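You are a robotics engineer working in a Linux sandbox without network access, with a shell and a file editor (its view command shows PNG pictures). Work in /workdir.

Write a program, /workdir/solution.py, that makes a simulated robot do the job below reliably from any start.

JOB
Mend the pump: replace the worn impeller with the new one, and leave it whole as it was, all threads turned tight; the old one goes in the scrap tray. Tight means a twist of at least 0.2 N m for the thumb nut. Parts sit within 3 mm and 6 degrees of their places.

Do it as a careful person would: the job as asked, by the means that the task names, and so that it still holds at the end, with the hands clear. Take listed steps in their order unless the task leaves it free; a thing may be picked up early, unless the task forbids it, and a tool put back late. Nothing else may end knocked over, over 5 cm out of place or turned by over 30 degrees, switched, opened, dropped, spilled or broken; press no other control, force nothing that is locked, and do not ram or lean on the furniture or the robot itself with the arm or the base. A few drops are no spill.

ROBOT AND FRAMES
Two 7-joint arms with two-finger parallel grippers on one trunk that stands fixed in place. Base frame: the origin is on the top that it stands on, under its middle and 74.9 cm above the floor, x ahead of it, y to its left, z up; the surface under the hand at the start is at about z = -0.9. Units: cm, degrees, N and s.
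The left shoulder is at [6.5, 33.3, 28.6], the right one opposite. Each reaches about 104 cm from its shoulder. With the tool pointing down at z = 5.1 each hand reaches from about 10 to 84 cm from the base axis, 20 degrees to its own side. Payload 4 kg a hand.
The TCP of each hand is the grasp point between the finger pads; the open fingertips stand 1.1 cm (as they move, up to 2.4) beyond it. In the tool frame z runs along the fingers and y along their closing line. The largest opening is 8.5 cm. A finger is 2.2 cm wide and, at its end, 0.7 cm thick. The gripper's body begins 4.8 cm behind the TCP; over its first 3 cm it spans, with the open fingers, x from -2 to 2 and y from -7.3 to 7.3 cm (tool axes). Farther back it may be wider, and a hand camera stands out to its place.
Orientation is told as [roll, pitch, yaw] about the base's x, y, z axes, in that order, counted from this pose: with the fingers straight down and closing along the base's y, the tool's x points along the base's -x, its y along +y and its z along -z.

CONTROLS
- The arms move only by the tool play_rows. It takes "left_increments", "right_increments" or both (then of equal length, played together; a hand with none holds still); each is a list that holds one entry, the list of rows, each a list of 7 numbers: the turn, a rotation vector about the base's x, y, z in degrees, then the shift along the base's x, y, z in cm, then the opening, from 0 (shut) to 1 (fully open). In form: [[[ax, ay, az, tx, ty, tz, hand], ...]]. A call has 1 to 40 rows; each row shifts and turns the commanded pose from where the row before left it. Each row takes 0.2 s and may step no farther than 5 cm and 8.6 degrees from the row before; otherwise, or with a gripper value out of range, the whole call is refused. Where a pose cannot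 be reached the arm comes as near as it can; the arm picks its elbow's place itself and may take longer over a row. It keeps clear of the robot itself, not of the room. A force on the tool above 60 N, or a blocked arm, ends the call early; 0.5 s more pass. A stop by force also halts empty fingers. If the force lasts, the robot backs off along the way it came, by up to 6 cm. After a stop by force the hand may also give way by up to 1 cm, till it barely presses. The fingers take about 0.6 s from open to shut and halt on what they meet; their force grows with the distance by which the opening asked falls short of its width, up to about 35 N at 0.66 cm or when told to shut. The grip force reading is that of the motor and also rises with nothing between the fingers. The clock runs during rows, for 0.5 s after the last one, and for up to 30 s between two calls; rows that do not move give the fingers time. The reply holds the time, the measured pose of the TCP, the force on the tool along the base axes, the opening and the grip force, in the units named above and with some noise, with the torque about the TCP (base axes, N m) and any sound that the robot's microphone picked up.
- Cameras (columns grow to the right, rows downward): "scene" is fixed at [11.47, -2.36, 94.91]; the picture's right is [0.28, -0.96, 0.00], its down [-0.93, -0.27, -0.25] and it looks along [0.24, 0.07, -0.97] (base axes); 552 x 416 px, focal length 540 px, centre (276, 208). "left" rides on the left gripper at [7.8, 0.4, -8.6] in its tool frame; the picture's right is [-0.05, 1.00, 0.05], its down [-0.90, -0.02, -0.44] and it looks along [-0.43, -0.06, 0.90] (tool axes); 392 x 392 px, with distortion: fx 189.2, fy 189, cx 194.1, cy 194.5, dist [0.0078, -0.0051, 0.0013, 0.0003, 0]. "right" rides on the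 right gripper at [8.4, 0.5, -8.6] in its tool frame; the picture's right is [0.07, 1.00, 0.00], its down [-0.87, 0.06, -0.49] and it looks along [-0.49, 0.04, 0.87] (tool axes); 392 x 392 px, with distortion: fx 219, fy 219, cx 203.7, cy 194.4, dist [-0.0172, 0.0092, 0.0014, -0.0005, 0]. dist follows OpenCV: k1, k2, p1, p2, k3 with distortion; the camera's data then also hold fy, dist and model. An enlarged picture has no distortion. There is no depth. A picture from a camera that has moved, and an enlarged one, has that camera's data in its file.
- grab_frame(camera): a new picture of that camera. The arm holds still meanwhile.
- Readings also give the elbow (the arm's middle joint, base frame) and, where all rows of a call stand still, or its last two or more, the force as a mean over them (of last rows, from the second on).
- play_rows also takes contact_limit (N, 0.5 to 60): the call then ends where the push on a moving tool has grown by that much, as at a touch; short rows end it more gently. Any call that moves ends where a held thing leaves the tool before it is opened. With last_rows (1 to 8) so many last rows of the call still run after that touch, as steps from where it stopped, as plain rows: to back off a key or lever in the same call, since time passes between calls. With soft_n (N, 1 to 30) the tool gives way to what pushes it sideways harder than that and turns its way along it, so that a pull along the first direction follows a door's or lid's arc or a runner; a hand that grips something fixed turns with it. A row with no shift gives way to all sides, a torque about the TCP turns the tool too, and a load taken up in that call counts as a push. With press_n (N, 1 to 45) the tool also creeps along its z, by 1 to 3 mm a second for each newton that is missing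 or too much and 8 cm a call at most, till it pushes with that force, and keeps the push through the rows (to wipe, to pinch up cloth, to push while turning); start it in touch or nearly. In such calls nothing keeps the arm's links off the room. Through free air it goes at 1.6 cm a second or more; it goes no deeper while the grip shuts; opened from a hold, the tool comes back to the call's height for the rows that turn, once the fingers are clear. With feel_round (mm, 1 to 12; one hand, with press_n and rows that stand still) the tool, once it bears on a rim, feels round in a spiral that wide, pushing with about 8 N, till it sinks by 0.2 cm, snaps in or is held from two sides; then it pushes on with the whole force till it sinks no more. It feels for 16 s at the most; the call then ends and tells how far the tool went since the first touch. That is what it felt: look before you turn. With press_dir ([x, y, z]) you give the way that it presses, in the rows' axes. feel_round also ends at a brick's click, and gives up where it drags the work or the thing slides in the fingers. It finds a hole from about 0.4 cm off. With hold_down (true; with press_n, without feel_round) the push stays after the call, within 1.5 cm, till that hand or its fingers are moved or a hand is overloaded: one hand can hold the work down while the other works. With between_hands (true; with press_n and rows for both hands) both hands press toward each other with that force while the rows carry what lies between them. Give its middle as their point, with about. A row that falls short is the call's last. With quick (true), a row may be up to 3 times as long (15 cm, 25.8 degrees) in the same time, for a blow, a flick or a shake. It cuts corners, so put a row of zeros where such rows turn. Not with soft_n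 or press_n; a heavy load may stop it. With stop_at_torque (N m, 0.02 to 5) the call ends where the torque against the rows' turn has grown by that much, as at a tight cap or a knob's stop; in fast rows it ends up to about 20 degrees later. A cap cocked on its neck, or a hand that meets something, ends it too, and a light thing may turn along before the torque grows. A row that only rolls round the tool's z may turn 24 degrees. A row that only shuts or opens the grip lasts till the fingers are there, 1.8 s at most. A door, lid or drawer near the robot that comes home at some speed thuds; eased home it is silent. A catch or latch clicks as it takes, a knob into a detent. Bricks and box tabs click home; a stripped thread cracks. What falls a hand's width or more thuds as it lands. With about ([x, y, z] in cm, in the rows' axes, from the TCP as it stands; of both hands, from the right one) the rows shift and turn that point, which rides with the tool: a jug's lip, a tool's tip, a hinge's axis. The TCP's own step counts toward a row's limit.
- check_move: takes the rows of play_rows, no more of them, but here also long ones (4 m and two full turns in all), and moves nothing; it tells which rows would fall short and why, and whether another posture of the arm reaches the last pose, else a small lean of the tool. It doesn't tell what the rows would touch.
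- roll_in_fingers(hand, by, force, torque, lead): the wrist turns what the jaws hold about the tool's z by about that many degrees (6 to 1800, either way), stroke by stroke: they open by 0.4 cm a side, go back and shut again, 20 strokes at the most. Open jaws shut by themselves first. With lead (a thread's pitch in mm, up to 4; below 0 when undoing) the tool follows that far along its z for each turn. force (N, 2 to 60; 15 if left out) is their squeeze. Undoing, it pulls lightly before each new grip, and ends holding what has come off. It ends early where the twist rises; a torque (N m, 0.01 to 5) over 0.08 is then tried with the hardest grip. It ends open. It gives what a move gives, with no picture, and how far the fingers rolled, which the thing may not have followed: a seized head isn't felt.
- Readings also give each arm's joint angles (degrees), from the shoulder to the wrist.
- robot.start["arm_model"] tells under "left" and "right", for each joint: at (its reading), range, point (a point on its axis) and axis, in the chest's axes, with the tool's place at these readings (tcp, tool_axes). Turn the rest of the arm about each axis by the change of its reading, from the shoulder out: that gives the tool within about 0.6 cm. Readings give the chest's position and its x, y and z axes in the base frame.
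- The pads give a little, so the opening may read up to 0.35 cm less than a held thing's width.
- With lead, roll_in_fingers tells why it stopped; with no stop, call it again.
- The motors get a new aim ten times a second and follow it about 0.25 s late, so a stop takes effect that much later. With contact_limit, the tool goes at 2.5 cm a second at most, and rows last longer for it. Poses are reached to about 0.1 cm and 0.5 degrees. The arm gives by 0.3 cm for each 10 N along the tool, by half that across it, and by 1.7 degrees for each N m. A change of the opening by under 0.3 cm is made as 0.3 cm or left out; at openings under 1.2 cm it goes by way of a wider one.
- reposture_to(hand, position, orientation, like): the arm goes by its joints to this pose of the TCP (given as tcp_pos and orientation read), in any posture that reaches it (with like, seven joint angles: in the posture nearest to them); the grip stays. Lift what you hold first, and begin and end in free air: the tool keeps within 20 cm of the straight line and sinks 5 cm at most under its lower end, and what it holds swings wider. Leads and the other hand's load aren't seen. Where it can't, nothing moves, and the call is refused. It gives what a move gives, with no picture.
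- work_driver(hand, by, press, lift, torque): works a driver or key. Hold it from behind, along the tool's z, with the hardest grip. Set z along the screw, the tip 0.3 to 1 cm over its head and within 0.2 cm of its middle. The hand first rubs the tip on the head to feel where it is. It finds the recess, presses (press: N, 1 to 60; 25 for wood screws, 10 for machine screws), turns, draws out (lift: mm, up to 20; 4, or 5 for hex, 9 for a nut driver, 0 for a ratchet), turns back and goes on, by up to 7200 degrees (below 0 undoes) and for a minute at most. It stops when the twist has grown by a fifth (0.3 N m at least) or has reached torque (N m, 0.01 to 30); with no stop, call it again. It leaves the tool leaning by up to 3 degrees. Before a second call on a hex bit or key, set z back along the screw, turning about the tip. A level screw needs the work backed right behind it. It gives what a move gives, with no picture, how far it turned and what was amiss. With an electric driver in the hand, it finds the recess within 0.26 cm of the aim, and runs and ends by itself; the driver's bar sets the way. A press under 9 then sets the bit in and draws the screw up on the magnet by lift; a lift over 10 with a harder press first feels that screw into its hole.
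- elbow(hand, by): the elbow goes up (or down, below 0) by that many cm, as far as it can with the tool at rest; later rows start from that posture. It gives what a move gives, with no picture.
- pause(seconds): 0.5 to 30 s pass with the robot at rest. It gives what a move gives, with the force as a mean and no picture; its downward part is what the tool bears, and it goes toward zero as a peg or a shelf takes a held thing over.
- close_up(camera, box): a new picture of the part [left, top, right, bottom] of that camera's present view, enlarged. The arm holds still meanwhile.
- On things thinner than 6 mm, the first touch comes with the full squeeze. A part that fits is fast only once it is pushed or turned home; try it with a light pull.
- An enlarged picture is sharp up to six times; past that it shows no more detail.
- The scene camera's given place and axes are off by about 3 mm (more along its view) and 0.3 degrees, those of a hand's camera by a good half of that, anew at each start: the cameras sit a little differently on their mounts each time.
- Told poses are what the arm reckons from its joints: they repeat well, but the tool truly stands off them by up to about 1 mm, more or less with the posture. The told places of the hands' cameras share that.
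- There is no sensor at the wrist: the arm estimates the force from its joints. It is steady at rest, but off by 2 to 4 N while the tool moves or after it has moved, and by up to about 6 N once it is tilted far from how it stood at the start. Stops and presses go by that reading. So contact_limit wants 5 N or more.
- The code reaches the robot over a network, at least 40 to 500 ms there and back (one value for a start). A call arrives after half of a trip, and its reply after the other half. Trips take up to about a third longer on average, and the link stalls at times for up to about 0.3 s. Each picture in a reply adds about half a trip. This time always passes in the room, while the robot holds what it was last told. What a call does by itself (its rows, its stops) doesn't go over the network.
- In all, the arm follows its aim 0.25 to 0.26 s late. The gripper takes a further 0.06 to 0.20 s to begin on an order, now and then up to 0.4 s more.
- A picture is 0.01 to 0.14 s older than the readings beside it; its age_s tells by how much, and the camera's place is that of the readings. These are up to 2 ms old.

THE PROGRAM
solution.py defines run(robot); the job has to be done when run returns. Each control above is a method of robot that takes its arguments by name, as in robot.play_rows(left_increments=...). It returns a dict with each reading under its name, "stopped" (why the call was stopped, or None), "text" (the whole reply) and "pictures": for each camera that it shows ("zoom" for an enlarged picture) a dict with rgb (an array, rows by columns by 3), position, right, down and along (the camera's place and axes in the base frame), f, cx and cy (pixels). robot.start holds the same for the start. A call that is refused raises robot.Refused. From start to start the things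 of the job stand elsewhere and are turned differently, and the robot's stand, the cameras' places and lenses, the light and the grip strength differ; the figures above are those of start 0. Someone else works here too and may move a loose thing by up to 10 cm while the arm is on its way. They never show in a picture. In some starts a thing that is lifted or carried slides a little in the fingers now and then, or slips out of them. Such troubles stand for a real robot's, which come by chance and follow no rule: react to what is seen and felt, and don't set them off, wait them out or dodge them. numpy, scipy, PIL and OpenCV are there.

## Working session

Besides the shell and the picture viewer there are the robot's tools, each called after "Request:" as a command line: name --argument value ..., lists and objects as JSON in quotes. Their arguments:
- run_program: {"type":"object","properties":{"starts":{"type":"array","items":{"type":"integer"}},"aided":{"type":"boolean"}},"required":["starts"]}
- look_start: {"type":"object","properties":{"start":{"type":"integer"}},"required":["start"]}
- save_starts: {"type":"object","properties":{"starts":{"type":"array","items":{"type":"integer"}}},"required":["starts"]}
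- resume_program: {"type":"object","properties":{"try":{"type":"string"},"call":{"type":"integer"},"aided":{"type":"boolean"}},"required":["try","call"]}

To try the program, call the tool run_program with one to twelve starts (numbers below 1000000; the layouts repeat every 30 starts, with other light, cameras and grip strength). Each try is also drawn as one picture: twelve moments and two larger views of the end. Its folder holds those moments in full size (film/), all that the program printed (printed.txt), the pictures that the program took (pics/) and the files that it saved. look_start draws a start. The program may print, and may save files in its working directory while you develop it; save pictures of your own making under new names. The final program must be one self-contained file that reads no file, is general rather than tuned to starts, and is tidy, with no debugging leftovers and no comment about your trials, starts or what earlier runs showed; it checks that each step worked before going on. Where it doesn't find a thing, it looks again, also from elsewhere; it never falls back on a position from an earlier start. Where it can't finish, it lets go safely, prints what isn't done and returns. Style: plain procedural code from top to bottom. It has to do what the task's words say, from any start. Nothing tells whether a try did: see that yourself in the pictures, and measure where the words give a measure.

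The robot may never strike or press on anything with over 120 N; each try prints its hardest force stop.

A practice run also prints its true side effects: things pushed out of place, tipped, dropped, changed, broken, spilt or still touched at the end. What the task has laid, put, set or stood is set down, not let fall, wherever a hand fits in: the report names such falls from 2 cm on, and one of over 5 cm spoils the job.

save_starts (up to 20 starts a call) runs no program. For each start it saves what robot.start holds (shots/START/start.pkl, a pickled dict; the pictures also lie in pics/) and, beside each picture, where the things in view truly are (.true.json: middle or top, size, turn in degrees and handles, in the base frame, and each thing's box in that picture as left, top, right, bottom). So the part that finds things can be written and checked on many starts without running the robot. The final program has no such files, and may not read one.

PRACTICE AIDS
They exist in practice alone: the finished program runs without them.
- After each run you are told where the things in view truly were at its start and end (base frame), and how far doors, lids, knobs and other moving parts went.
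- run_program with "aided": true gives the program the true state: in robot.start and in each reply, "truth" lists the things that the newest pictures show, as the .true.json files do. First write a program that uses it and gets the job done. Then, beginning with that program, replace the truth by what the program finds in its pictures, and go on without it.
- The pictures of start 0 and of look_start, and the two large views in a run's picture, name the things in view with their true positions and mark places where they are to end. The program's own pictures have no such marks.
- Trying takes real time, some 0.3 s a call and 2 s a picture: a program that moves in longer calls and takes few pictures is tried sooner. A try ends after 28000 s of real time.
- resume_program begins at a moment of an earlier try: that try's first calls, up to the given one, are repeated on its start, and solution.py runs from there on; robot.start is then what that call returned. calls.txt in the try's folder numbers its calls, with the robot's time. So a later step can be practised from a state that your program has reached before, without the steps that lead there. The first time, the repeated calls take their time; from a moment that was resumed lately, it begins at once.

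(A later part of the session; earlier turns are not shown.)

```bash
cd /workdir && cat src/c_motion.py src/d_map.py
```

```text
# --------------------------------------------------------- arms and cameras

def order(job, control, **arguments):
    """Call a control of the robot and keep its readings."""
    job.now = getattr(job.robot, control)(**arguments)
    job.sounds += str(job.now.get("heard", ""))
    return job.now


def tool(job, hand):
    """The TCP and the tool's axes; the hands' readings are made to agree at the pump."""
    angles = Rotation.from_euler("xyz", job.now[hand + "_orientation"], degrees=True)
    return job.now[hand + "_tcp_pos"] + job.arm_error[hand], angles.as_matrix() @ FINGERS_DOWN


def shoulder(job, hand):
    model = job.start["arm_model"][hand]["point"]
    return np.array([model[0][0], model[0][1], model[1][2]]) + job.start["chest position"]


def corrected(job, camera, picture):
    """A picture with its camera's measured place and, for a hand's, the fingers' pose."""
    view = dict(picture)
    if camera in SIDE:
        tcp, axes = tool(job, camera)
        view["position"] = view["position"] + axes @ job.mount_error[camera] + job.arm_error[camera]
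        view["tool"] = (tcp, axes, job.now[camera + "_width"])
    return view


def wide_view(job, camera):
    return corrected(job, camera, job.robot.grab_frame(camera=camera)["pictures"][camera])


def close_view(job, camera, point, radius):
    """An enlarged picture of the ball about a point."""
    view = dict(job.first_views[camera])
    if camera in SIDE:
        (tcp0, axes0, _), (tcp, axes) = view["tool"], tool(job, camera)
        view["position"] = tcp + axes @ axes0.T @ (view["position"] - tcp0)
        for name in ("right", "down", "along"):
            view[name] = axes @ axes0.T @ view[name]
    rows, columns = view["rgb"].shape[:2]
    half = np.clip(radius * pixels_per_cm(view, point), 20, rows / 2)
    u, v = project(view, point)
    u, v = np.clip(u, half, columns - half), np.clip(v, half, rows - half)
    box = [int(u - half), int(v - half), int(u + half), int(v + half)]
    return corrected(job, camera, job.robot.close_up(camera=camera, box=box)["pictures"]["zoom"])


def row(job, hand, shift=(0, 0, 0), rotation=(0, 0, 0)):
    return [float(x) for x in (*rotation, *shift, job.opening[hand] / FULL_OPENING)]


def play(job, hand, rows, **options):
    """Play rows with one hand; give the reason if they were stopped."""
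    for first in range(0, len(rows), 40):
        increments = {hand + "_increments": [rows[first:first + 40]]}
        reply = order(job, "play_rows", **increments, **options)
        if job.held and job.held.hand == hand and reply[hand + "_width"] < 0.5:
            job.held.part.pos, job.held.part.place, job.held = tool(job, hand)[0], "lost", None
            raise RuntimeError("the part slipped out of the fingers")
        if reply["stopped"]:
            return reply["stopped"]
    return ""


def set_opening(job, hand, opening):
    job.opening[hand] = min(opening, FULL_OPENING)
    play(job, hand, [row(job, hand)] * 2)


def poses_between(job, hand, start, goal):
    """Poses that lead round the shoulder, with the yaw that keeps the wrist in its range."""
    base = shoulder(job, hand)
    (lean0, yaw0), (lean1, yaw1) = (lean_and_yaw(axes @ FINGERS_DOWN) for _, axes in (start, goal))
    from_base, to_base = start[0] - base, goal[0] - base
    swing = wrap(heading(to_base) - heading(from_base))
    yaw = wrap(yaw1 - yaw0)
    if abs(yaw) > 10 or abs(swing) > 10:
        wrist = -SIDE[hand] * job.now[hand + "_joint angles"][6] - swing
        yaw = wrap(wrist + yaw) - wrist
    count = int(max(np.linalg.norm(goal[0] - start[0]) / 3.3,
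                    (abs(yaw) + np.linalg.norm(lean1 - lean0)) / 8)) + 1
    unswung = spin(-swing) @ to_base
    return [(base + spin(t * swing) @ (from_base + t * (unswung - from_base)),
             turn(lean0 + t * (lean1 - lean0)) @ spin(yaw0 + t * yaw) @ FINGERS_DOWN)
            for t in np.linspace(0, 1, count + 1)]


def follow(job, hand, poses):
    """Move through poses, the first of which is the present one."""
    rows = []
    for (pos0, axes0), (pos1, axes1) in zip(poses, poses[1:]):
        rotation = Rotation.from_matrix(axes1 @ axes0.T).as_rotvec(degrees=True)
        count = int(np.ceil(max(np.linalg.norm(pos1 - pos0) / 4.2, np.linalg.norm(rotation) / 8.5)
                            - 1e-6))
        if count:
            rows += [row(job, hand, (pos1 - pos0) / count, rotation / count)] * count
    stopped = play(job, hand, rows + [row(job, hand)])
    require(not stopped, f"the {hand} arm was stopped on its way: {stopped}")
    require(np.linalg.norm(tool(job, hand)[0] - poses[-1][0]) < 1.0, f"the {hand} arm fell short")


def move(job, hand, pos, axes):
    follow(job, hand, poses_between(job, hand, tool(job, hand), (np.array(pos, float), axes)))


def settle(job, hand, pos, axes):
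    """Take out the last error of a pose in free air."""
    for _ in range(3):
        now, now_axes = tool(job, hand)
        if np.linalg.norm(now - pos) < 0.06 and np.linalg.norm(now_axes - axes) < 0.012:
            return
        follow(job, hand, [(now, now_axes), (pos, axes)])


def creep(job, hand, shift, limit, step=0.2):
    """Shift slowly till the push has grown by limit; tell whether it has."""
    count = int(np.linalg.norm(shift) / step) + 1
    return bool(play(job, hand, [row(job, hand, shift / count)] * count, contact_limit=limit))


def touch(job, hand, way, depth, expected, step=0.2):
    """Go up to depth along a way till contact; a touch before the expected one is tried twice."""
    start, gone = tool(job, hand)[0], 0.0
    for _ in range(3):
        touched = creep(job, hand, way * (depth - gone), 6, step)
        before, gone = gone, (tool(job, hand)[0] - start) @ way
        if not touched or gone > expected - 0.2 or 0 < before > gone - 0.05:
            break
    return touched, gone


def raise_elbow(job, hand, slack=7):
    """Bring the elbow back over the line from the shoulder to the wrist if it has swung out."""
    tcp, axes = tool(job, hand)
    base = shoulder(job, hand)
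    across = spin(heading(tcp - WRIST_TO_TCP * axes[:, 2] - base))[:, 1]
    if abs((job.now[hand + "_elbow"] - base) @ across) > slack:
        try:
            order(job, "elbow", hand=hand, by=30)
        except job.robot.Refused:
            pass


def roomy(job, hand, pos):
    """The nearest place at which the hand can turn without meeting the robot's own columns."""
    outward = (pos - shoulder(job, hand)) * (1, 1, 0)
    pos = pos + outward * max(0, 22 / np.linalg.norm(outward) - 1)
    return np.r_[max(pos[0], 22), pos[1:]] if SIDE[hand] * pos[1] < 12 else pos


def travel(job, hand, pos, axes):
    """Go up, over all that stands in the way, and down to a pose."""
    start, start_axes = tool(job, hand)
    first, last = roomy(job, hand, start), roomy(job, hand, pos)
    poses = [(at, start_axes) for at in np.linspace(start, first, 3)]
    poses += poses_between(job, hand, (first, start_axes), (last, axes))
    poses += [(at, axes) for at in np.linspace(last, pos, 3)]
    grid = widen(obstacles(job, "column"), 3) if job.mapped else np.full(CELLS.shape[:2], TALLEST)
    needed = np.array([max(min(start[2], pos[2]), clear_height(job, hand, *pose, grid)) for pose in poses])
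    needed = np.maximum(ndimage.maximum_filter1d(needed, 3), [at[2] for at, _ in poses])
    heights = np.minimum(np.maximum.accumulate(needed), np.maximum.accumulate(needed[::-1])[::-1])
    lifted = [(np.r_[at[:2], min(height, max(at[2], highest_reach(job, hand, at, way)))], way)
              for (at, way), height in zip(poses, heights)]
    follow(job, hand, [(start, start_axes)] + lifted + [(pos, axes)])
    raise_elbow(job, hand)


def highest_reach(job, hand, pos, axes):
    wrist = pos - WRIST_TO_TCP * axes[:, 2] - shoulder(job, hand)
    room = np.sqrt(max(0, (FARTHEST + 0.5) ** 2 - wrist[:2] @ wrist[:2]))
    return min(HIGHEST, pos[2] - wrist[2] + room)


# ---------------------------------------------------------- map of the table

def level(height):
    return np.dstack([CELLS, np.full(CELLS.shape[:2], height)])


def distances(point):
    return np.linalg.norm(CELLS - point[:2], axis=2)


def read_map(grid, points):
    cell = np.clip(np.int32(np.round(points[..., :2] - CELLS[0, 0])), 0, np.array(grid.shape) - 1)
    return grid[cell[..., 0], cell[..., 1]]


def widen(grid, radius):
    across = np.arange(-int(radius), int(radius) + 1)
    return cv2.dilate(np.float32(grid), np.uint8(np.hypot(*np.meshgrid(across, across)) <= radius))


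def unhidden(view):
    """The pixels that the dark gripper doesn't cover."""
    light = tint(view)[2]
    if "tool" not in view:
        return light >= 0
    dark = light < 0.45 * np.median(light)
    dark[:len(dark) // 2] = False
    labels = ndimage.label(dark)[0]
    return ~ndimage.binary_dilation(dark & np.isin(labels, labels[-1]), iterations=4)


def colour_share(views, colour, height):
    """For each cell, the share of the views that see this colour at that height over it."""
    shares = 0
    for view in views:
        shown = unhidden(view)
        masks = np.dstack([shown & colour_mask(view, colour), shown])
        shares += sample(cv2.blur(np.float32(masks), (3, 3)), view, level(height))
    return shares[..., 0] / (shares[..., 1] + 1)


def spots(share, radius, count):
    """The strongest patches of about this radius, as (strength, place)."""
    strength = (ndimage.gaussian_filter(share, 0.45 * radius)
                - ndimage.gaussian_filter(share, 1.4 * radius))
    found = []
    peaks = np.argwhere((strength == ndimage.maximum_filter(strength, 5)) & (strength > 0.04))
    for x, y in sorted(peaks, key=lambda peak: -strength[tuple(peak)])[:count]:
        weights = np.maximum(strength - strength[x, y] / 2, 0) * (distances(CELLS[x, y]) < 2 * radius)
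        found.append((strength[x, y], np.tensordot(weights, CELLS, 2) / weights.sum()))
    return found


def table_mask(view, known):
    """The pixels that have the colour which the known cells mostly have in this view."""
    red, green, light = tint(view)
    warm = (red + green > 0.12) & (light > 30) & unhidden(view)
    values = sample(np.dstack([red, green, warm]), view, level(0))[known]
    values = values[values[:, 2] > 0.99, :2]
    if len(values) < 100:
        return np.zeros_like(light)
    usual = np.median(values, axis=0)
    along = (red * usual[0] + green * usual[1]) / (usual @ usual)
    across = (green * usual[0] - red * usual[1]) / (usual @ usual)
    mask = warm & (along > 0.55) & (along < 1.6) & (abs(across) < 0.25)
    return np.float32(ndimage.binary_dilation(ndimage.binary_erosion(mask, iterations=2)))


def map_table(job):
    """Find the bare table, and how high things may stand: a ray that ends on it passes none."""
    known = (CELLS[..., 0] > 5) & (CELLS[..., 0] < 50) & (abs(CELLS[..., 1]) < 35)
    masks = [table_mask(view, known) for view in job.views]
    heights = np.arange(0, TALLEST + 1)
    votes = np.array([sum(sample(mask, view, level(z)) for mask, view in zip(masks, job.views))
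                      for z in heights])
    labels = ndimage.label(ndimage.binary_opening(votes[0] > 1.5, iterations=1))[0]
    job.bare = (labels > 0) & np.isin(labels, labels[known])
    hull = cv2.convexHull(np.int32(np.argwhere(job.bare)[:, ::-1]))
    top = cv2.fillConvexPoly(np.zeros(known.shape, np.uint8), hull, 1)
    job.inside = ndimage.distance_transform_edt(np.pad(top, 1))[1:-1, 1:-1]
    votes[-1] = 2
    job.heights = heights[(votes > 1.5).argmax(0)]


def find_pump(job):
    """The best fit of the closed pump to two red spots at the height of its nuts."""
    nuts = spots(colour_share(job.views, "red", 10.5) * (job.inside > 3), 1.3, 8)
    fits = []
    for (_, one), (_, two) in combinations(nuts, 2):
        scale = np.linalg.norm(one - two) / (2 * STUD)
        pos = np.r_[(one + two) / 2, SHAPES["cover"].seat * scale - 0.5]
        if 0.85 < scale < 1.3 and read_map(job.heights, pos) > 8:
            rot = spin(heading(one - two))
            fits.append(fit(job.views, "closed pump", scale, pos, rot, (.4, .4, .6), (0, 0, 4), .03))
    pump = max(fits, key=lambda found: found.score, default=None)
    require(pump and pump.score > 0.08, "the pump isn't seen")
    outlets = pump.pos + pump.scale * np.array([[(1.7, 6, -1.7), (-1.7, -6, -1.7)]]) @ pump.rot.T
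    light = np.array([sample(tint(view)[2], view, outlets)[0] for view in job.views])
    job.pump_rot = pump.rot @ spin(180 * light[light.min(1) > 0].sum(0).argmin())
    job.scale = pump.scale
    job.pump = pump.pos - SHAPES["cover"].seat * pump.scale * UP


def find_tray(job, views):
    """Note the middle and the cells of the large red patch, unless it is only partly in view."""
    share = colour_share(views, "red", 1.5) * (job.inside > 0)
    trays = spots(share, 6, 1)
    require(trays and trays[0][0] > 0.1, "the scrap tray isn't seen")
    near = distances(trays[0][1]) < 11
    red = ndimage.binary_opening(near & (share > 0.45 * share[near].max()), iterations=2)
    require(red.any(), "the scrap tray isn't seen")
    middle, size, yaw = cv2.minAreaRect(np.float32(CELLS[red]))
    if not job.mapped or np.prod(size) > 105 or np.linalg.norm(middle - job.tray) > 3:
        job.tray = np.array(middle)
        job.tray_cells = (abs((CELLS - middle) @ spin(yaw)[:2, :2]) < np.maximum(size, 10) / 2 + 0.8).all(2)
    return size  # DEBUG


def footprint(job, part):
    """The cells under a part."""
    shape = SHAPES[part.kind]
    cells = distances(middle_of(job, part)) < shape.radius * job.scale + 0.4
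    if part.kind == "cover":
        x, y = np.moveaxis((CELLS - part.pos[:2]) @ part.rot[:2, :2] / job.scale, 2, 0)
        cells |= (abs(x) < 7.5) & (abs(y) < 1.3) & (distances(part.pos) < 9)
    return cells


def size_of(job, part):
    return (STUD + 1 if part.kind == "cover" else SHAPES[part.kind].radius) * job.scale


def middle_of(job, part):
    return part.pos + part.rot[:, 2] * SHAPES[part.kind].height * job.scale / 2


def resting(job, part, place, rot, floor):
    """The pose of a part, so turned, that is over a place and touches the floor."""
    height = SHAPES[part.kind].height * job.scale
    lowest = job.scale * (rim_points(part.kind) @ rot[2]).min()
    return np.r_[place[:2] - rot[:2, 2] * height / 2, floor - lowest], rot


def obstacles(job, *left_out):
    """The height of all that stands on the table; the job's things as they are now."""
    grid = np.where(job.heights > 0, job.heights, -9.0)
    things = [("tray", job.tray_cells, 3.2),
              ("foot", distances([0, 0]) < 6.5, 13), ("column", distances([-2, 0]) < 3.5, HIGHEST)]
    things += [("column", distances(shoulder(job, hand)) < 6.3, TALLEST) for hand in SIDE]
    x, y = np.moveaxis((CELLS - job.pump[:2]) @ job.pump_rot[:2, :2] / job.scale, 2, 0)
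    things += [("pump", cells, height * job.scale) for cells, height in (
        ((abs(x) < 5.7) & (abs(y) < 5.2), 0.5),                 # plate
        ((abs(x) < 4) & (y > -6.5) & (y < 0), 5.6),             # motor
        ((abs(x - 1.7) < 1.1) & (y > 0) & (y < 7.2), 8.1),      # outlet
        ((abs(x) < 7.7) & (abs(y) < 1.4), 10.7),                # ears and nuts
        (np.hypot(x, y) < 4, 10.6),                             # housing
        (np.hypot(x, y) < 2.8 * (job.parts["cover"].place == "pump"), PUMP_HEIGHT))]
    things += [(part.name, footprint(job, part), 2 * (middle_of(job, part)[2] - job.pump[2]))
               for part in job.parts.values() if part.place in ("table", "astray")]
    for name, cells, height in things:
        if name not in left_out:
            grid[cells] = np.maximum(grid[cells], job.pump[2] + height)
    return grid


# ---------------------------------------------------------------- planning

def arm_joints(job, hand, pos, axes):
    """Shoulder, elbow and wrist, with the elbow up."""
    base, wrist = shoulder(job, hand), pos - WRIST_TO_TCP * axes[:, 2]
    span = np.linalg.norm(wrist - base)
    along = (wrist - base) / span
    upward = UP - along * along[2]
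    ahead = np.clip((UPPER_ARM ** 2 - FOREARM ** 2 + span ** 2) / (2 * span), 0, UPPER_ARM)
    rise = np.sqrt(UPPER_ARM ** 2 - ahead ** 2) / np.linalg.norm(upward)
    return base, base + ahead * along + rise * upward, wrist


def body_points(job, hand, pos, axes, opening):
    """Points on the underside of the gripper, its camera and the arm."""
    half = opening / 2
    corners = [(x * across, y, z) for x in (1, -1) for across, y, z in (
        (1.1, half + .7, tip_length(opening)), (1.1, half + 1.35, 0), (1.5, half + 2.2, -2.5),
        (1.9, half + 3, -3.2), (2, min(half + 4.5, 7.3), -5.5), (2, 1.5, -4.8))]
    corners += [(6.5, 1.6, -8.5), (10, 1.6, -8.5), (-5.3, 2, -8.5), (8.4, 4.6, -14), (4, 4.6, -14)]
    corners += [(x, 3.3, z) for x in (3.3, -3.3) for z in (-18, -25)]
    corners = np.vstack([corners, np.multiply(corners, (1, -1, 1))])
    base, elbow, wrist = arm_joints(job, hand, pos, axes)
    links = np.vstack([np.linspace((base + elbow) / 2, elbow, 5), np.linspace(elbow, wrist, 7)])
    across = np.cross(UP, wrist - base)
    across *= 4 / np.linalg.norm(across)
    return np.vstack([pos + corners @ axes.T] + [links + side * across - 5 * UP for side in (1, 0, -1)])


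def clear_height(job, hand, pos, axes, grid):
    """The height of the TCP at which the arm and its load pass over all below."""
    points = body_points(job, hand, pos, axes, job.now[hand + "_width"])
    points = np.vstack([points, pos + 2.4 * axes[:, 2]])
    if job.held and job.held.hand == hand:
        load = job.scale * rim_points(job.held.part.kind) @ job.held.rot.T + job.held.pos
        points = np.vstack([points, pos + load @ axes.T])
    return pos[2] + np.max(np.maximum(read_map(grid, points), 1.5) - points[:, 2]) + 2


def rim_points(kind):
    """Points all round a part, in its own frame."""
    lines = [arc(0, *corner, count=12) for corner in SHAPES[kind].profile]
    if kind == "cover":
        lines += [arc(x, 1, 0, count=6) for x in (STUD, -STUD)]
    return np.vstack(lines)[:, :3]


def margins(job, *left_out):
    """The obstacles, ever wider, each with the cost of coming that near."""
    grid = obstacles(job, *left_out)
    return [(widen(grid, radius), cost) for radius, cost in ((0, 8), (1.5, 3), (3, 1), (5, .3))]


def pose_cost(job, hand, pos, axes, opening, zones, swing=0):
    """How awkward a pose is, with the tool also rolled by swing to either side."""
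    if swing:
        return max(pose_cost(job, hand, pos, axes @ spin(roll), opening, zones)
                   for roll in np.linspace(-swing, swing, 5))
    base, elbow, wrist = arm_joints(job, hand, pos, axes)
    reach = np.linalg.norm(wrist - base)
    twist = abs(wrap(lean_and_yaw(axes @ FINGERS_DOWN)[1] + 180 - heading(wrist - base)))
    if (not NEAREST < reach < FARTHEST or twist > 158
            or np.linalg.norm((pos - base)[:2]) < (22 if pos[2] > 16 else 10)
            or (wrist - elbow) @ axes[:, 2] < -0.3 * FOREARM):
        return np.inf
    points = body_points(job, hand, pos, axes, opening)
    if points[:, 2].min() < job.pump[2] + 0.05:
        return np.inf
    cost = 0.5 * (twist / 130) ** 4 + 0.08 * max(0, 33 - reach, reach - 66)
    cost += 0.08 * max(0, -SIDE[hand] * pos[1] - 10)
    for grid, weight in zones:
        cost += weight * np.sqrt(np.clip(read_map(grid, points) + 0.5 - points[:, 2], 0, 1).sum())
    return cost


def cheapest(options, complaint):
    """The rest of the option that begins with the lowest cost."""
    best = min(options, key=lambda option: option[0], default=[np.inf])
    require(np.isfinite(best[0]), complaint)
    return best[1:]


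def make_room(job, hand, pos):
    """Move the other hand aside, over the table, if it is near this arm's way."""
    other, base = OTHER[hand], shoulder(job, OTHER[hand])
    way = [at[:2] for at, _ in poses_between(job, hand, tool(job, hand), (pos, tool(job, hand)[1]))]
    busy = np.linspace(np.broadcast_to(shoulder(job, hand)[:2], (len(way), 2)), way, 8)
    here = tool(job, other)[0]
    places = [np.r_[(base + spin(angle * SIDE[other]) @ [radius, 0, 0])[:2], HIGHEST]
              for radius in (24, 32, 42) for angle in range(-20, 81, 20)]
    options = []
    for at in [here] + [at for at in places if read_map(job.inside, at) > 9]:
        arm = np.linspace(base[:2], at[:2], 6)
        gap = np.linalg.norm(busy.reshape(-1, 1, 2) - arm, axis=2).min()
        if at is here and gap > 27:
            return
        options.append((0.05 * np.linalg.norm(at - here) - min(gap, 34), at))
    at, = cheapest(options, "there is no room for the other arm")
    if at is not here:
        travel(job, other, at, spin(heading(at - base) + 180) @ FINGERS_DOWN)


def go(job, hand, pos, axes):
    make_room(job, hand, pos)
    job.hand = hand
    travel(job, hand, pos, axes)
```

```bash
cd /workdir && cat src/e_look.py
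```

```text
# ---------------------------------------------------------------- looking

def survey(job):
    """Look round with all cameras, from other places each time, and find the job's things."""
    ahead = (33, 45, 25)[job.attempt % 3]
    for yaws in ((20,), (100, 180, 260)):
        for hand in sorted(SIDE, key=lambda side: SIDE[side] * tool(job, side)[0][1]):
            pos = np.array([ahead, 22 * SIDE[hand], HIGHEST])
            if job.attempt and read_map(job.inside, pos) < 11:
                pos[0] = 29
            for yaw in yaws:
                travel(job, hand, pos, spin(yaw * SIDE[hand]) @ FINGERS_DOWN)
                job.views.append(wide_view(job, hand))
    job.views.append(wide_view(job, "scene"))
    map_table(job)
    find_pump(job)
    find_tray(job, job.views)
    blue = colour_share(job.views, "blue", 0.5) * (job.inside > 2)
    found = [at for strength, at in spots(blue, 2.6, 4)
             if strength > 0.2 and read_map(job.heights, at) < 14]
    require(found, "the new impeller isn't seen")
    new = job.parts["new impeller"]
    new.pos, new.place = np.r_[found[0], job.pump[2]], "table"
    for part in job.parts.values():
        if part.place == "pump":
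            part.pos, part.rot = seat_of(job, part), job.pump_rot
    for at, radius, height in ((job.pump, 9.5 * job.scale, 27), (job.tray, 10, 16), (new.pos, 4.5, 14)):
        job.heights[(distances(at) < radius) & (job.heights < height)] = 0
    for at, radius in [(job.pump, 7.5 * job.scale), ([0, 0], 10)] + [(shoulder(job, hand), 12) for hand in SIDE]:
        job.heights[distances(at) < radius] = 0
    job.mapped = True


def calibrate(job, hand):
    """Measure the pump's place and size, and how this hand's camera truly sits."""
    top = job.pump + PUMP_HEIGHT * job.scale * UP
    outward = (top - shoulder(job, hand)) * (1, 1, 0)
    axes = spin(heading(outward) + 180) @ FINGERS_DOWN
    if np.isinf(pose_cost(job, hand, top + 4 * UP, axes, FULL_OPENING, [])):
        return
    job.opening[hand] = 6.0
    zones = margins(job, "pump")
    high = top + 16 * UP - outward * np.clip(1 - 48 / np.linalg.norm(outward), 0, 0.13)
    pump = SimpleNamespace(pos=top - SHAPES["cover"].height * job.scale * UP, rot=job.pump_rot)
    terms, eyes, yaws = [], [], []
    for pos, roll in ((high, 0), (top + 4 * UP, 100), (top + 4 * UP, -100), (top + 4 * UP, 0)):
        way, = cheapest([(pose_cost(job, hand, pos, axes @ spin(roll + more), 6, zones) + abs(more) / 40,
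                          axes @ spin(roll + more)) for more in range(-40, 41, 20)], "no view of the pump")
        go(job, hand, pos, way)
        view = close_view(job, hand, pump.pos + UP, 9.5 * job.scale)
        guess = sweep([view], "closed pump", job.scale, [(pump.pos, pump.rot)], 1.5)[0]
        pump = fit([view], "closed pump", job.scale, *guess, (.25, .25, .6), (0, 0, 3))
        pump = fit([view], "closed pump", job.scale, pump.pos, pump.rot, (.1, .1, .2), (0, 0, 1))
        require(pump.score > 0.35, "the pump isn't recognised from near")
        terms.append(np.c_[np.eye(3), -view["tool"][1][:, :2], view["position"] - pump.pos])
        eyes.append(view["position"])
        yaws.append(heading((job.pump_rot.T @ pump.rot)[:, 0]))
    found, misfit = np.linalg.lstsq(np.vstack(terms), np.concatenate(eyes), rcond=None)[:2]
    print("cal", hand, np.round(found, 3), np.round(misfit ** .5, 3), np.round(yaws, 1), round(pump.score, 2))  # DEBUG
    require(misfit[0] < 0.3 ** 2, "the views of the pump don't agree")
    scale = job.scale * found[5]
    top = found[:3] + SHAPES["cover"].height * scale * UP
    job.opening[hand] = 1.9 * scale
    tips = tip_length(job.opening[hand])
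    move(job, hand, top + (tips + 1.1) * UP, way)
    require(touch(job, hand, -UP, 2.4, 1.1)[0], "the pump's spout isn't felt")
    error = top[2] - (tool(job, hand)[0][2] - tips)
    move(job, hand, top + 6 * UP, way)
    require(abs(error) < 0.9, "the pump's spout isn't felt where it is seen")
    job.mount_error[hand] = job.mount_error[hand] + np.r_[found[3:5], error]
    job.measured.append(hand)
    share = 1 / len(job.measured)
    spout = job.pump + PUMP_HEIGHT * job.scale * UP if share < 1 else top - error * UP
    job.arm_error[hand] = spout - (top - error * UP)
    job.scale += share * (scale - job.scale)
    job.pump_rot = job.pump_rot @ spin(share * np.mean(yaws))
    job.pump = spout - PUMP_HEIGHT * job.scale * UP
    print("cal", np.round(job.mount_error[hand], 3), np.round(job.arm_error[hand], 2), np.round(job.pump, 3), round(scale, 4), round(heading(job.pump_rot[:, 0]), 1))  # DEBUG
    for part in job.parts.values():
        if part.place == "pump":
            part.pos, part.rot = seat_of(job, part), job.pump_rot
        else:
            part.pos[2] = job.pump[2]


def seat_of(job, part):
    """Where a part's foot belongs in the pump."""
    return job.pump + job.scale * job.pump_rot @ [part.stud, 0, SHAPES[part.kind].seat]


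def look_at(job, hand, part):
    """Measure where a part stands, near its known place and at its known height."""
    view = close_view(job, hand, middle_of(job, part), size_of(job, part) + 2)
    yaws = {"impeller": range(-30, 30, 10), "cover": (-8, 0, 8)}.get(part.kind, (0,))
    turns = [(part.pos, part.rot @ spin(yaw)) for yaw in yaws]
    guess = sweep([view], part.kind, job.scale, turns, 1.5)[0]
    seen = fit([view], part.kind, job.scale, *guess, (.2, .2, 0), (0, 0, 4 * (len(yaws) > 1)))
    dbg("look", part.place, (seen.pos - part.pos)[:2], seen.score)  # DEBUG
    if seen.score < 0.35:
        part.place = "lost"
        raise RuntimeError(f"the {part.name} isn't where it was")
    part.pos, part.rot = seen.pos, seen.rot


def held_view(job):
    """A picture of the held part, and its pose as far as that is known."""
    held = job.held
    tcp, axes = tool(job, held.hand)
    pos, rot = tcp + axes @ held.pos, axes @ held.rot
    return close_view(job, held.hand, pos + rot[:, 2], size_of(job, held.part) + 1.8), pos, rot


def learn_hold(job):
    """Note where a part has been gripped and how large it looks, so that a slide can be told later."""
    held, kind = job.held, job.held.part.kind
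    view, pos, rot = held_view(job)
    axes = view["tool"][1]
    guess = sweep([view], kind, job.scale, [(pos + x * axes[:, 0], rot) for x in np.arange(-8, 9) / 7], 0)[0]
    seen = fit([view], kind, job.scale, *guess, (.12, .06, 0), (0, 0, 1), .02, axes)
    dbg("learn", axes.T @ (seen.pos - pos), seen.scale / job.scale, seen.score)  # DEBUG
    if seen.score > 0.6:
        held.scale = seen.scale
        held.pos[0] += axes[:, 0] @ (seen.pos - pos)


def check_hold(job):
    """Measure how the held part sits in the fingers now."""
    held, kind = job.held, job.held.part.kind
    view, pos, rot = held_view(job)
    tcp, axes, _ = view["tool"]
    yaw = 2 * (kind in ("cover", "impeller"))
    same = fit([view], kind, held.scale, pos, rot, (.12, .06, 0), (0, 0, yaw), axes=axes)
    slides = [(pos + axes @ [x / 4, 0, z / 2.5], turn(12 * pitch * axes[:, 1]) @ rot)
              for x, z, pitch in product(range(-4, 5), range(-2, 3), range(-2, 3))]
    slid = max((fit([view], kind, held.scale, *guess, (.2, .06, .3), (1, 6, yaw), axes=axes)
                for guess in [(pos, rot)] + sweep([view], kind, held.scale, slides, 0)[:5]),
               key=lambda found: found.score)
    seen = slid if slid.score > same.score + 0.05 else same
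    dbg("hold", axes.T @ (same.pos - pos), same.score, "|", axes.T @ (slid.pos - pos), tilt_of(rot.T @ slid.rot), slid.score, "SLID" * (seen is slid))  # DEBUG
    if seen.score > 0.3:
        held.pos, held.rot = axes.T @ (seen.pos - tcp), axes.T @ seen.rot


def hover(job, point, roll):
    """Bring the hand that gets there best over a point, rolled by about that much; give the hand."""
    options, zones = [], margins(job)
    for hand, more, height in product(SIDE, range(-75, 76, 25), (15, 22, 30, 40)):
        base = shoulder(job, hand)
        outward = spin(heading(point - base))
        pos = base + outward[:, 0] * np.clip(np.linalg.norm((point - base)[:2]), 27, 58)
        pos[2] = min(point[2] + height, HIGHEST)
        axes = spin(180 + roll + more) @ outward @ FINGERS_DOWN
        cost = pose_cost(job, hand, pos, axes, FULL_OPENING, zones) + np.linalg.norm(pos - point) / 8
        cost += abs(more) / 60 + 0.6 * (hand != job.hand) + 5 * (hand not in job.measured)
        options.append((cost if cost < 14 else np.inf, hand, pos, axes))
    hand, pos, axes = cheapest(options, "no hand gets a view there")
    job.opening[hand] = FULL_OPENING
    go(job, hand, pos, axes)
    return hand


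def likely_poses(job, part, point):
    """How a part may have come to lie at a point of the table, or on the pump."""
    shape = SHAPES[part.kind]
    rots = [spin(yaw) @ turn([tilt, 0, 0]) for tilt in shape.rests + (18, 38)
            for yaw in range(0, 360, 360 if tilt % 180 == 0 else 45 if tilt < 45 else 20)]
    floors = [0] if point[2] < job.pump[2] + 5 else np.arange(6.7, 11.6, 0.8) * job.scale
    return [resting(job, part, point, rot, job.pump[2] + floor) for rot in rots for floor in floors]


def best_pose(job, part, views, guesses):
    """The best fit from these guesses that has the part's colour and isn't another part."""
    best = SimpleNamespace(score=0)
    others = [other for other in job.parts.values() if other is not part
              and (other.place == "table" or other.place == "pump" and other.kind == part.kind)]
    for pos, rot in guesses:
        seen = fit(views, part.kind, job.scale, pos, rot, (.3, .3, .4), (8, 8, 0), axes=rot)
        if part.kind in ("cover", "impeller"):
            turns = [(seen.pos, seen.rot @ spin(yaw)) for yaw in range(-90, 90, 4)]
            pos, rot = sweep(views, part.kind, job.scale, turns, 0)[0]
            seen = fit(views, part.kind, job.scale, pos, rot, (.1, .1, .1), (3, 3, 3), axes=rot)
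        surface = seen.pos + job.scale * rim_points(part.kind)[None] * (.9, .9, 1) @ seen.rot.T
        share = np.mean([sample(colour_mask(view, part.colour), view, surface) for view in views])
        apart = all(np.linalg.norm(other.pos - seen.pos) > 2 for other in others)
        dbg("cand", seen.pos, tilt_of(seen.rot), seen.score, share)  # DEBUG
        if seen.score > best.score and share > 0.35 and apart:
            best = seen
    return best


def search(job, part):
    """Look for a lost part, ever farther from where it last was."""
    tiles = [np.r_[part.pos[:2] + 12 * np.array(step), job.pump[2] + 1]
             for step in product(range(-5, 6), repeat=2)]
    tiles = [at for at in tiles if read_map(job.inside, at) > 8 and job.bare[distances(at) < 6].any()
             and min(np.linalg.norm((at - shoulder(job, hand))[:2]) for hand in SIDE) < 82]
    tiles.append(job.pump + 10 * job.scale * UP)
    tiles.sort(key=lambda at: np.linalg.norm((at - part.pos)[:2]) - at[2] / 2)
    best, size = SimpleNamespace(score=0), size_of(job, part)
    for count, point in enumerate(tiles):
        if best.score > (0.7 if count < 10 else 0.45):
            break
        rolls = np.array([-50, 50]) * (-1) ** count + (0, 70, -70)[job.attempt % 3]
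        try:
            views = [close_view(job, hover(job, point, roll), point, size + 9) for roll in rolls]
        except RuntimeError:
            continue
        guesses = sweep(views, part.kind, job.scale, likely_poses(job, part, point), 7.5, part.colour)
        best = max(best, best_pose(job, part, views, guesses[:6]), key=lambda seen: seen.score)
        dbg("\ntile", point, best.score)  # DEBUG
    require(best.score > 0.35, f"the {part.name} isn't found")
    before, part.pos, part.rot = part.rot, best.pos, best.rot
    middle = middle_of(job, part)
    views = [close_view(job, hover(job, middle, roll), middle, size + 3) for roll in (-90, 0, 90)]
    flipped = 2 * middle - part.pos, part.rot @ turn([180, 0, 0])
    best = best_pose(job, part, views, [(part.pos, part.rot), flipped])
    require(best.score > 0.35, f"the {part.name} isn't recognised from near")
    period = {"cover": 180, "impeller": 60}.get(part.kind, 5)
    part.pos, part.rot = best.pos, min((best.rot @ spin(yaw) for yaw in range(0, 360, period)),
                                       key=lambda rot: np.linalg.norm(rot - before))
    part.place = place_of(job, part)
    dbg("\nfound", part.place, part.pos, tilt_of(part.rot), best.score)  # DEBUG
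    if part.place != "astray":
        part.rot = job.pump_rot if part.place == "pump" else spin(lean_and_yaw(part.rot)[1])


def place_of(job, part):
    """Whether a part that has been found stands on the table, is in the pump or lies astray."""
    off_seat = (part.pos - seat_of(job, part)) / job.scale
    floor = job.pump[2] + RING_UNDER * job.scale * (job.parts["ring"].place == part.name)
    if tilt_of(part.rot) > 9:
        return "astray"
    if np.hypot(*off_seat[:2]) < 0.35 and -0.5 < off_seat[2] < SHAPES[part.kind].entry:
        return "pump"
    free = np.linalg.norm(part.pos - job.pump) > size_of(job, part) + 9 * job.scale
    free = free and np.linalg.norm(part.pos[:2] - job.tray) > 7
    return "table" if free and abs(part.pos[2] - floor) < 0.3 else "astray"
```

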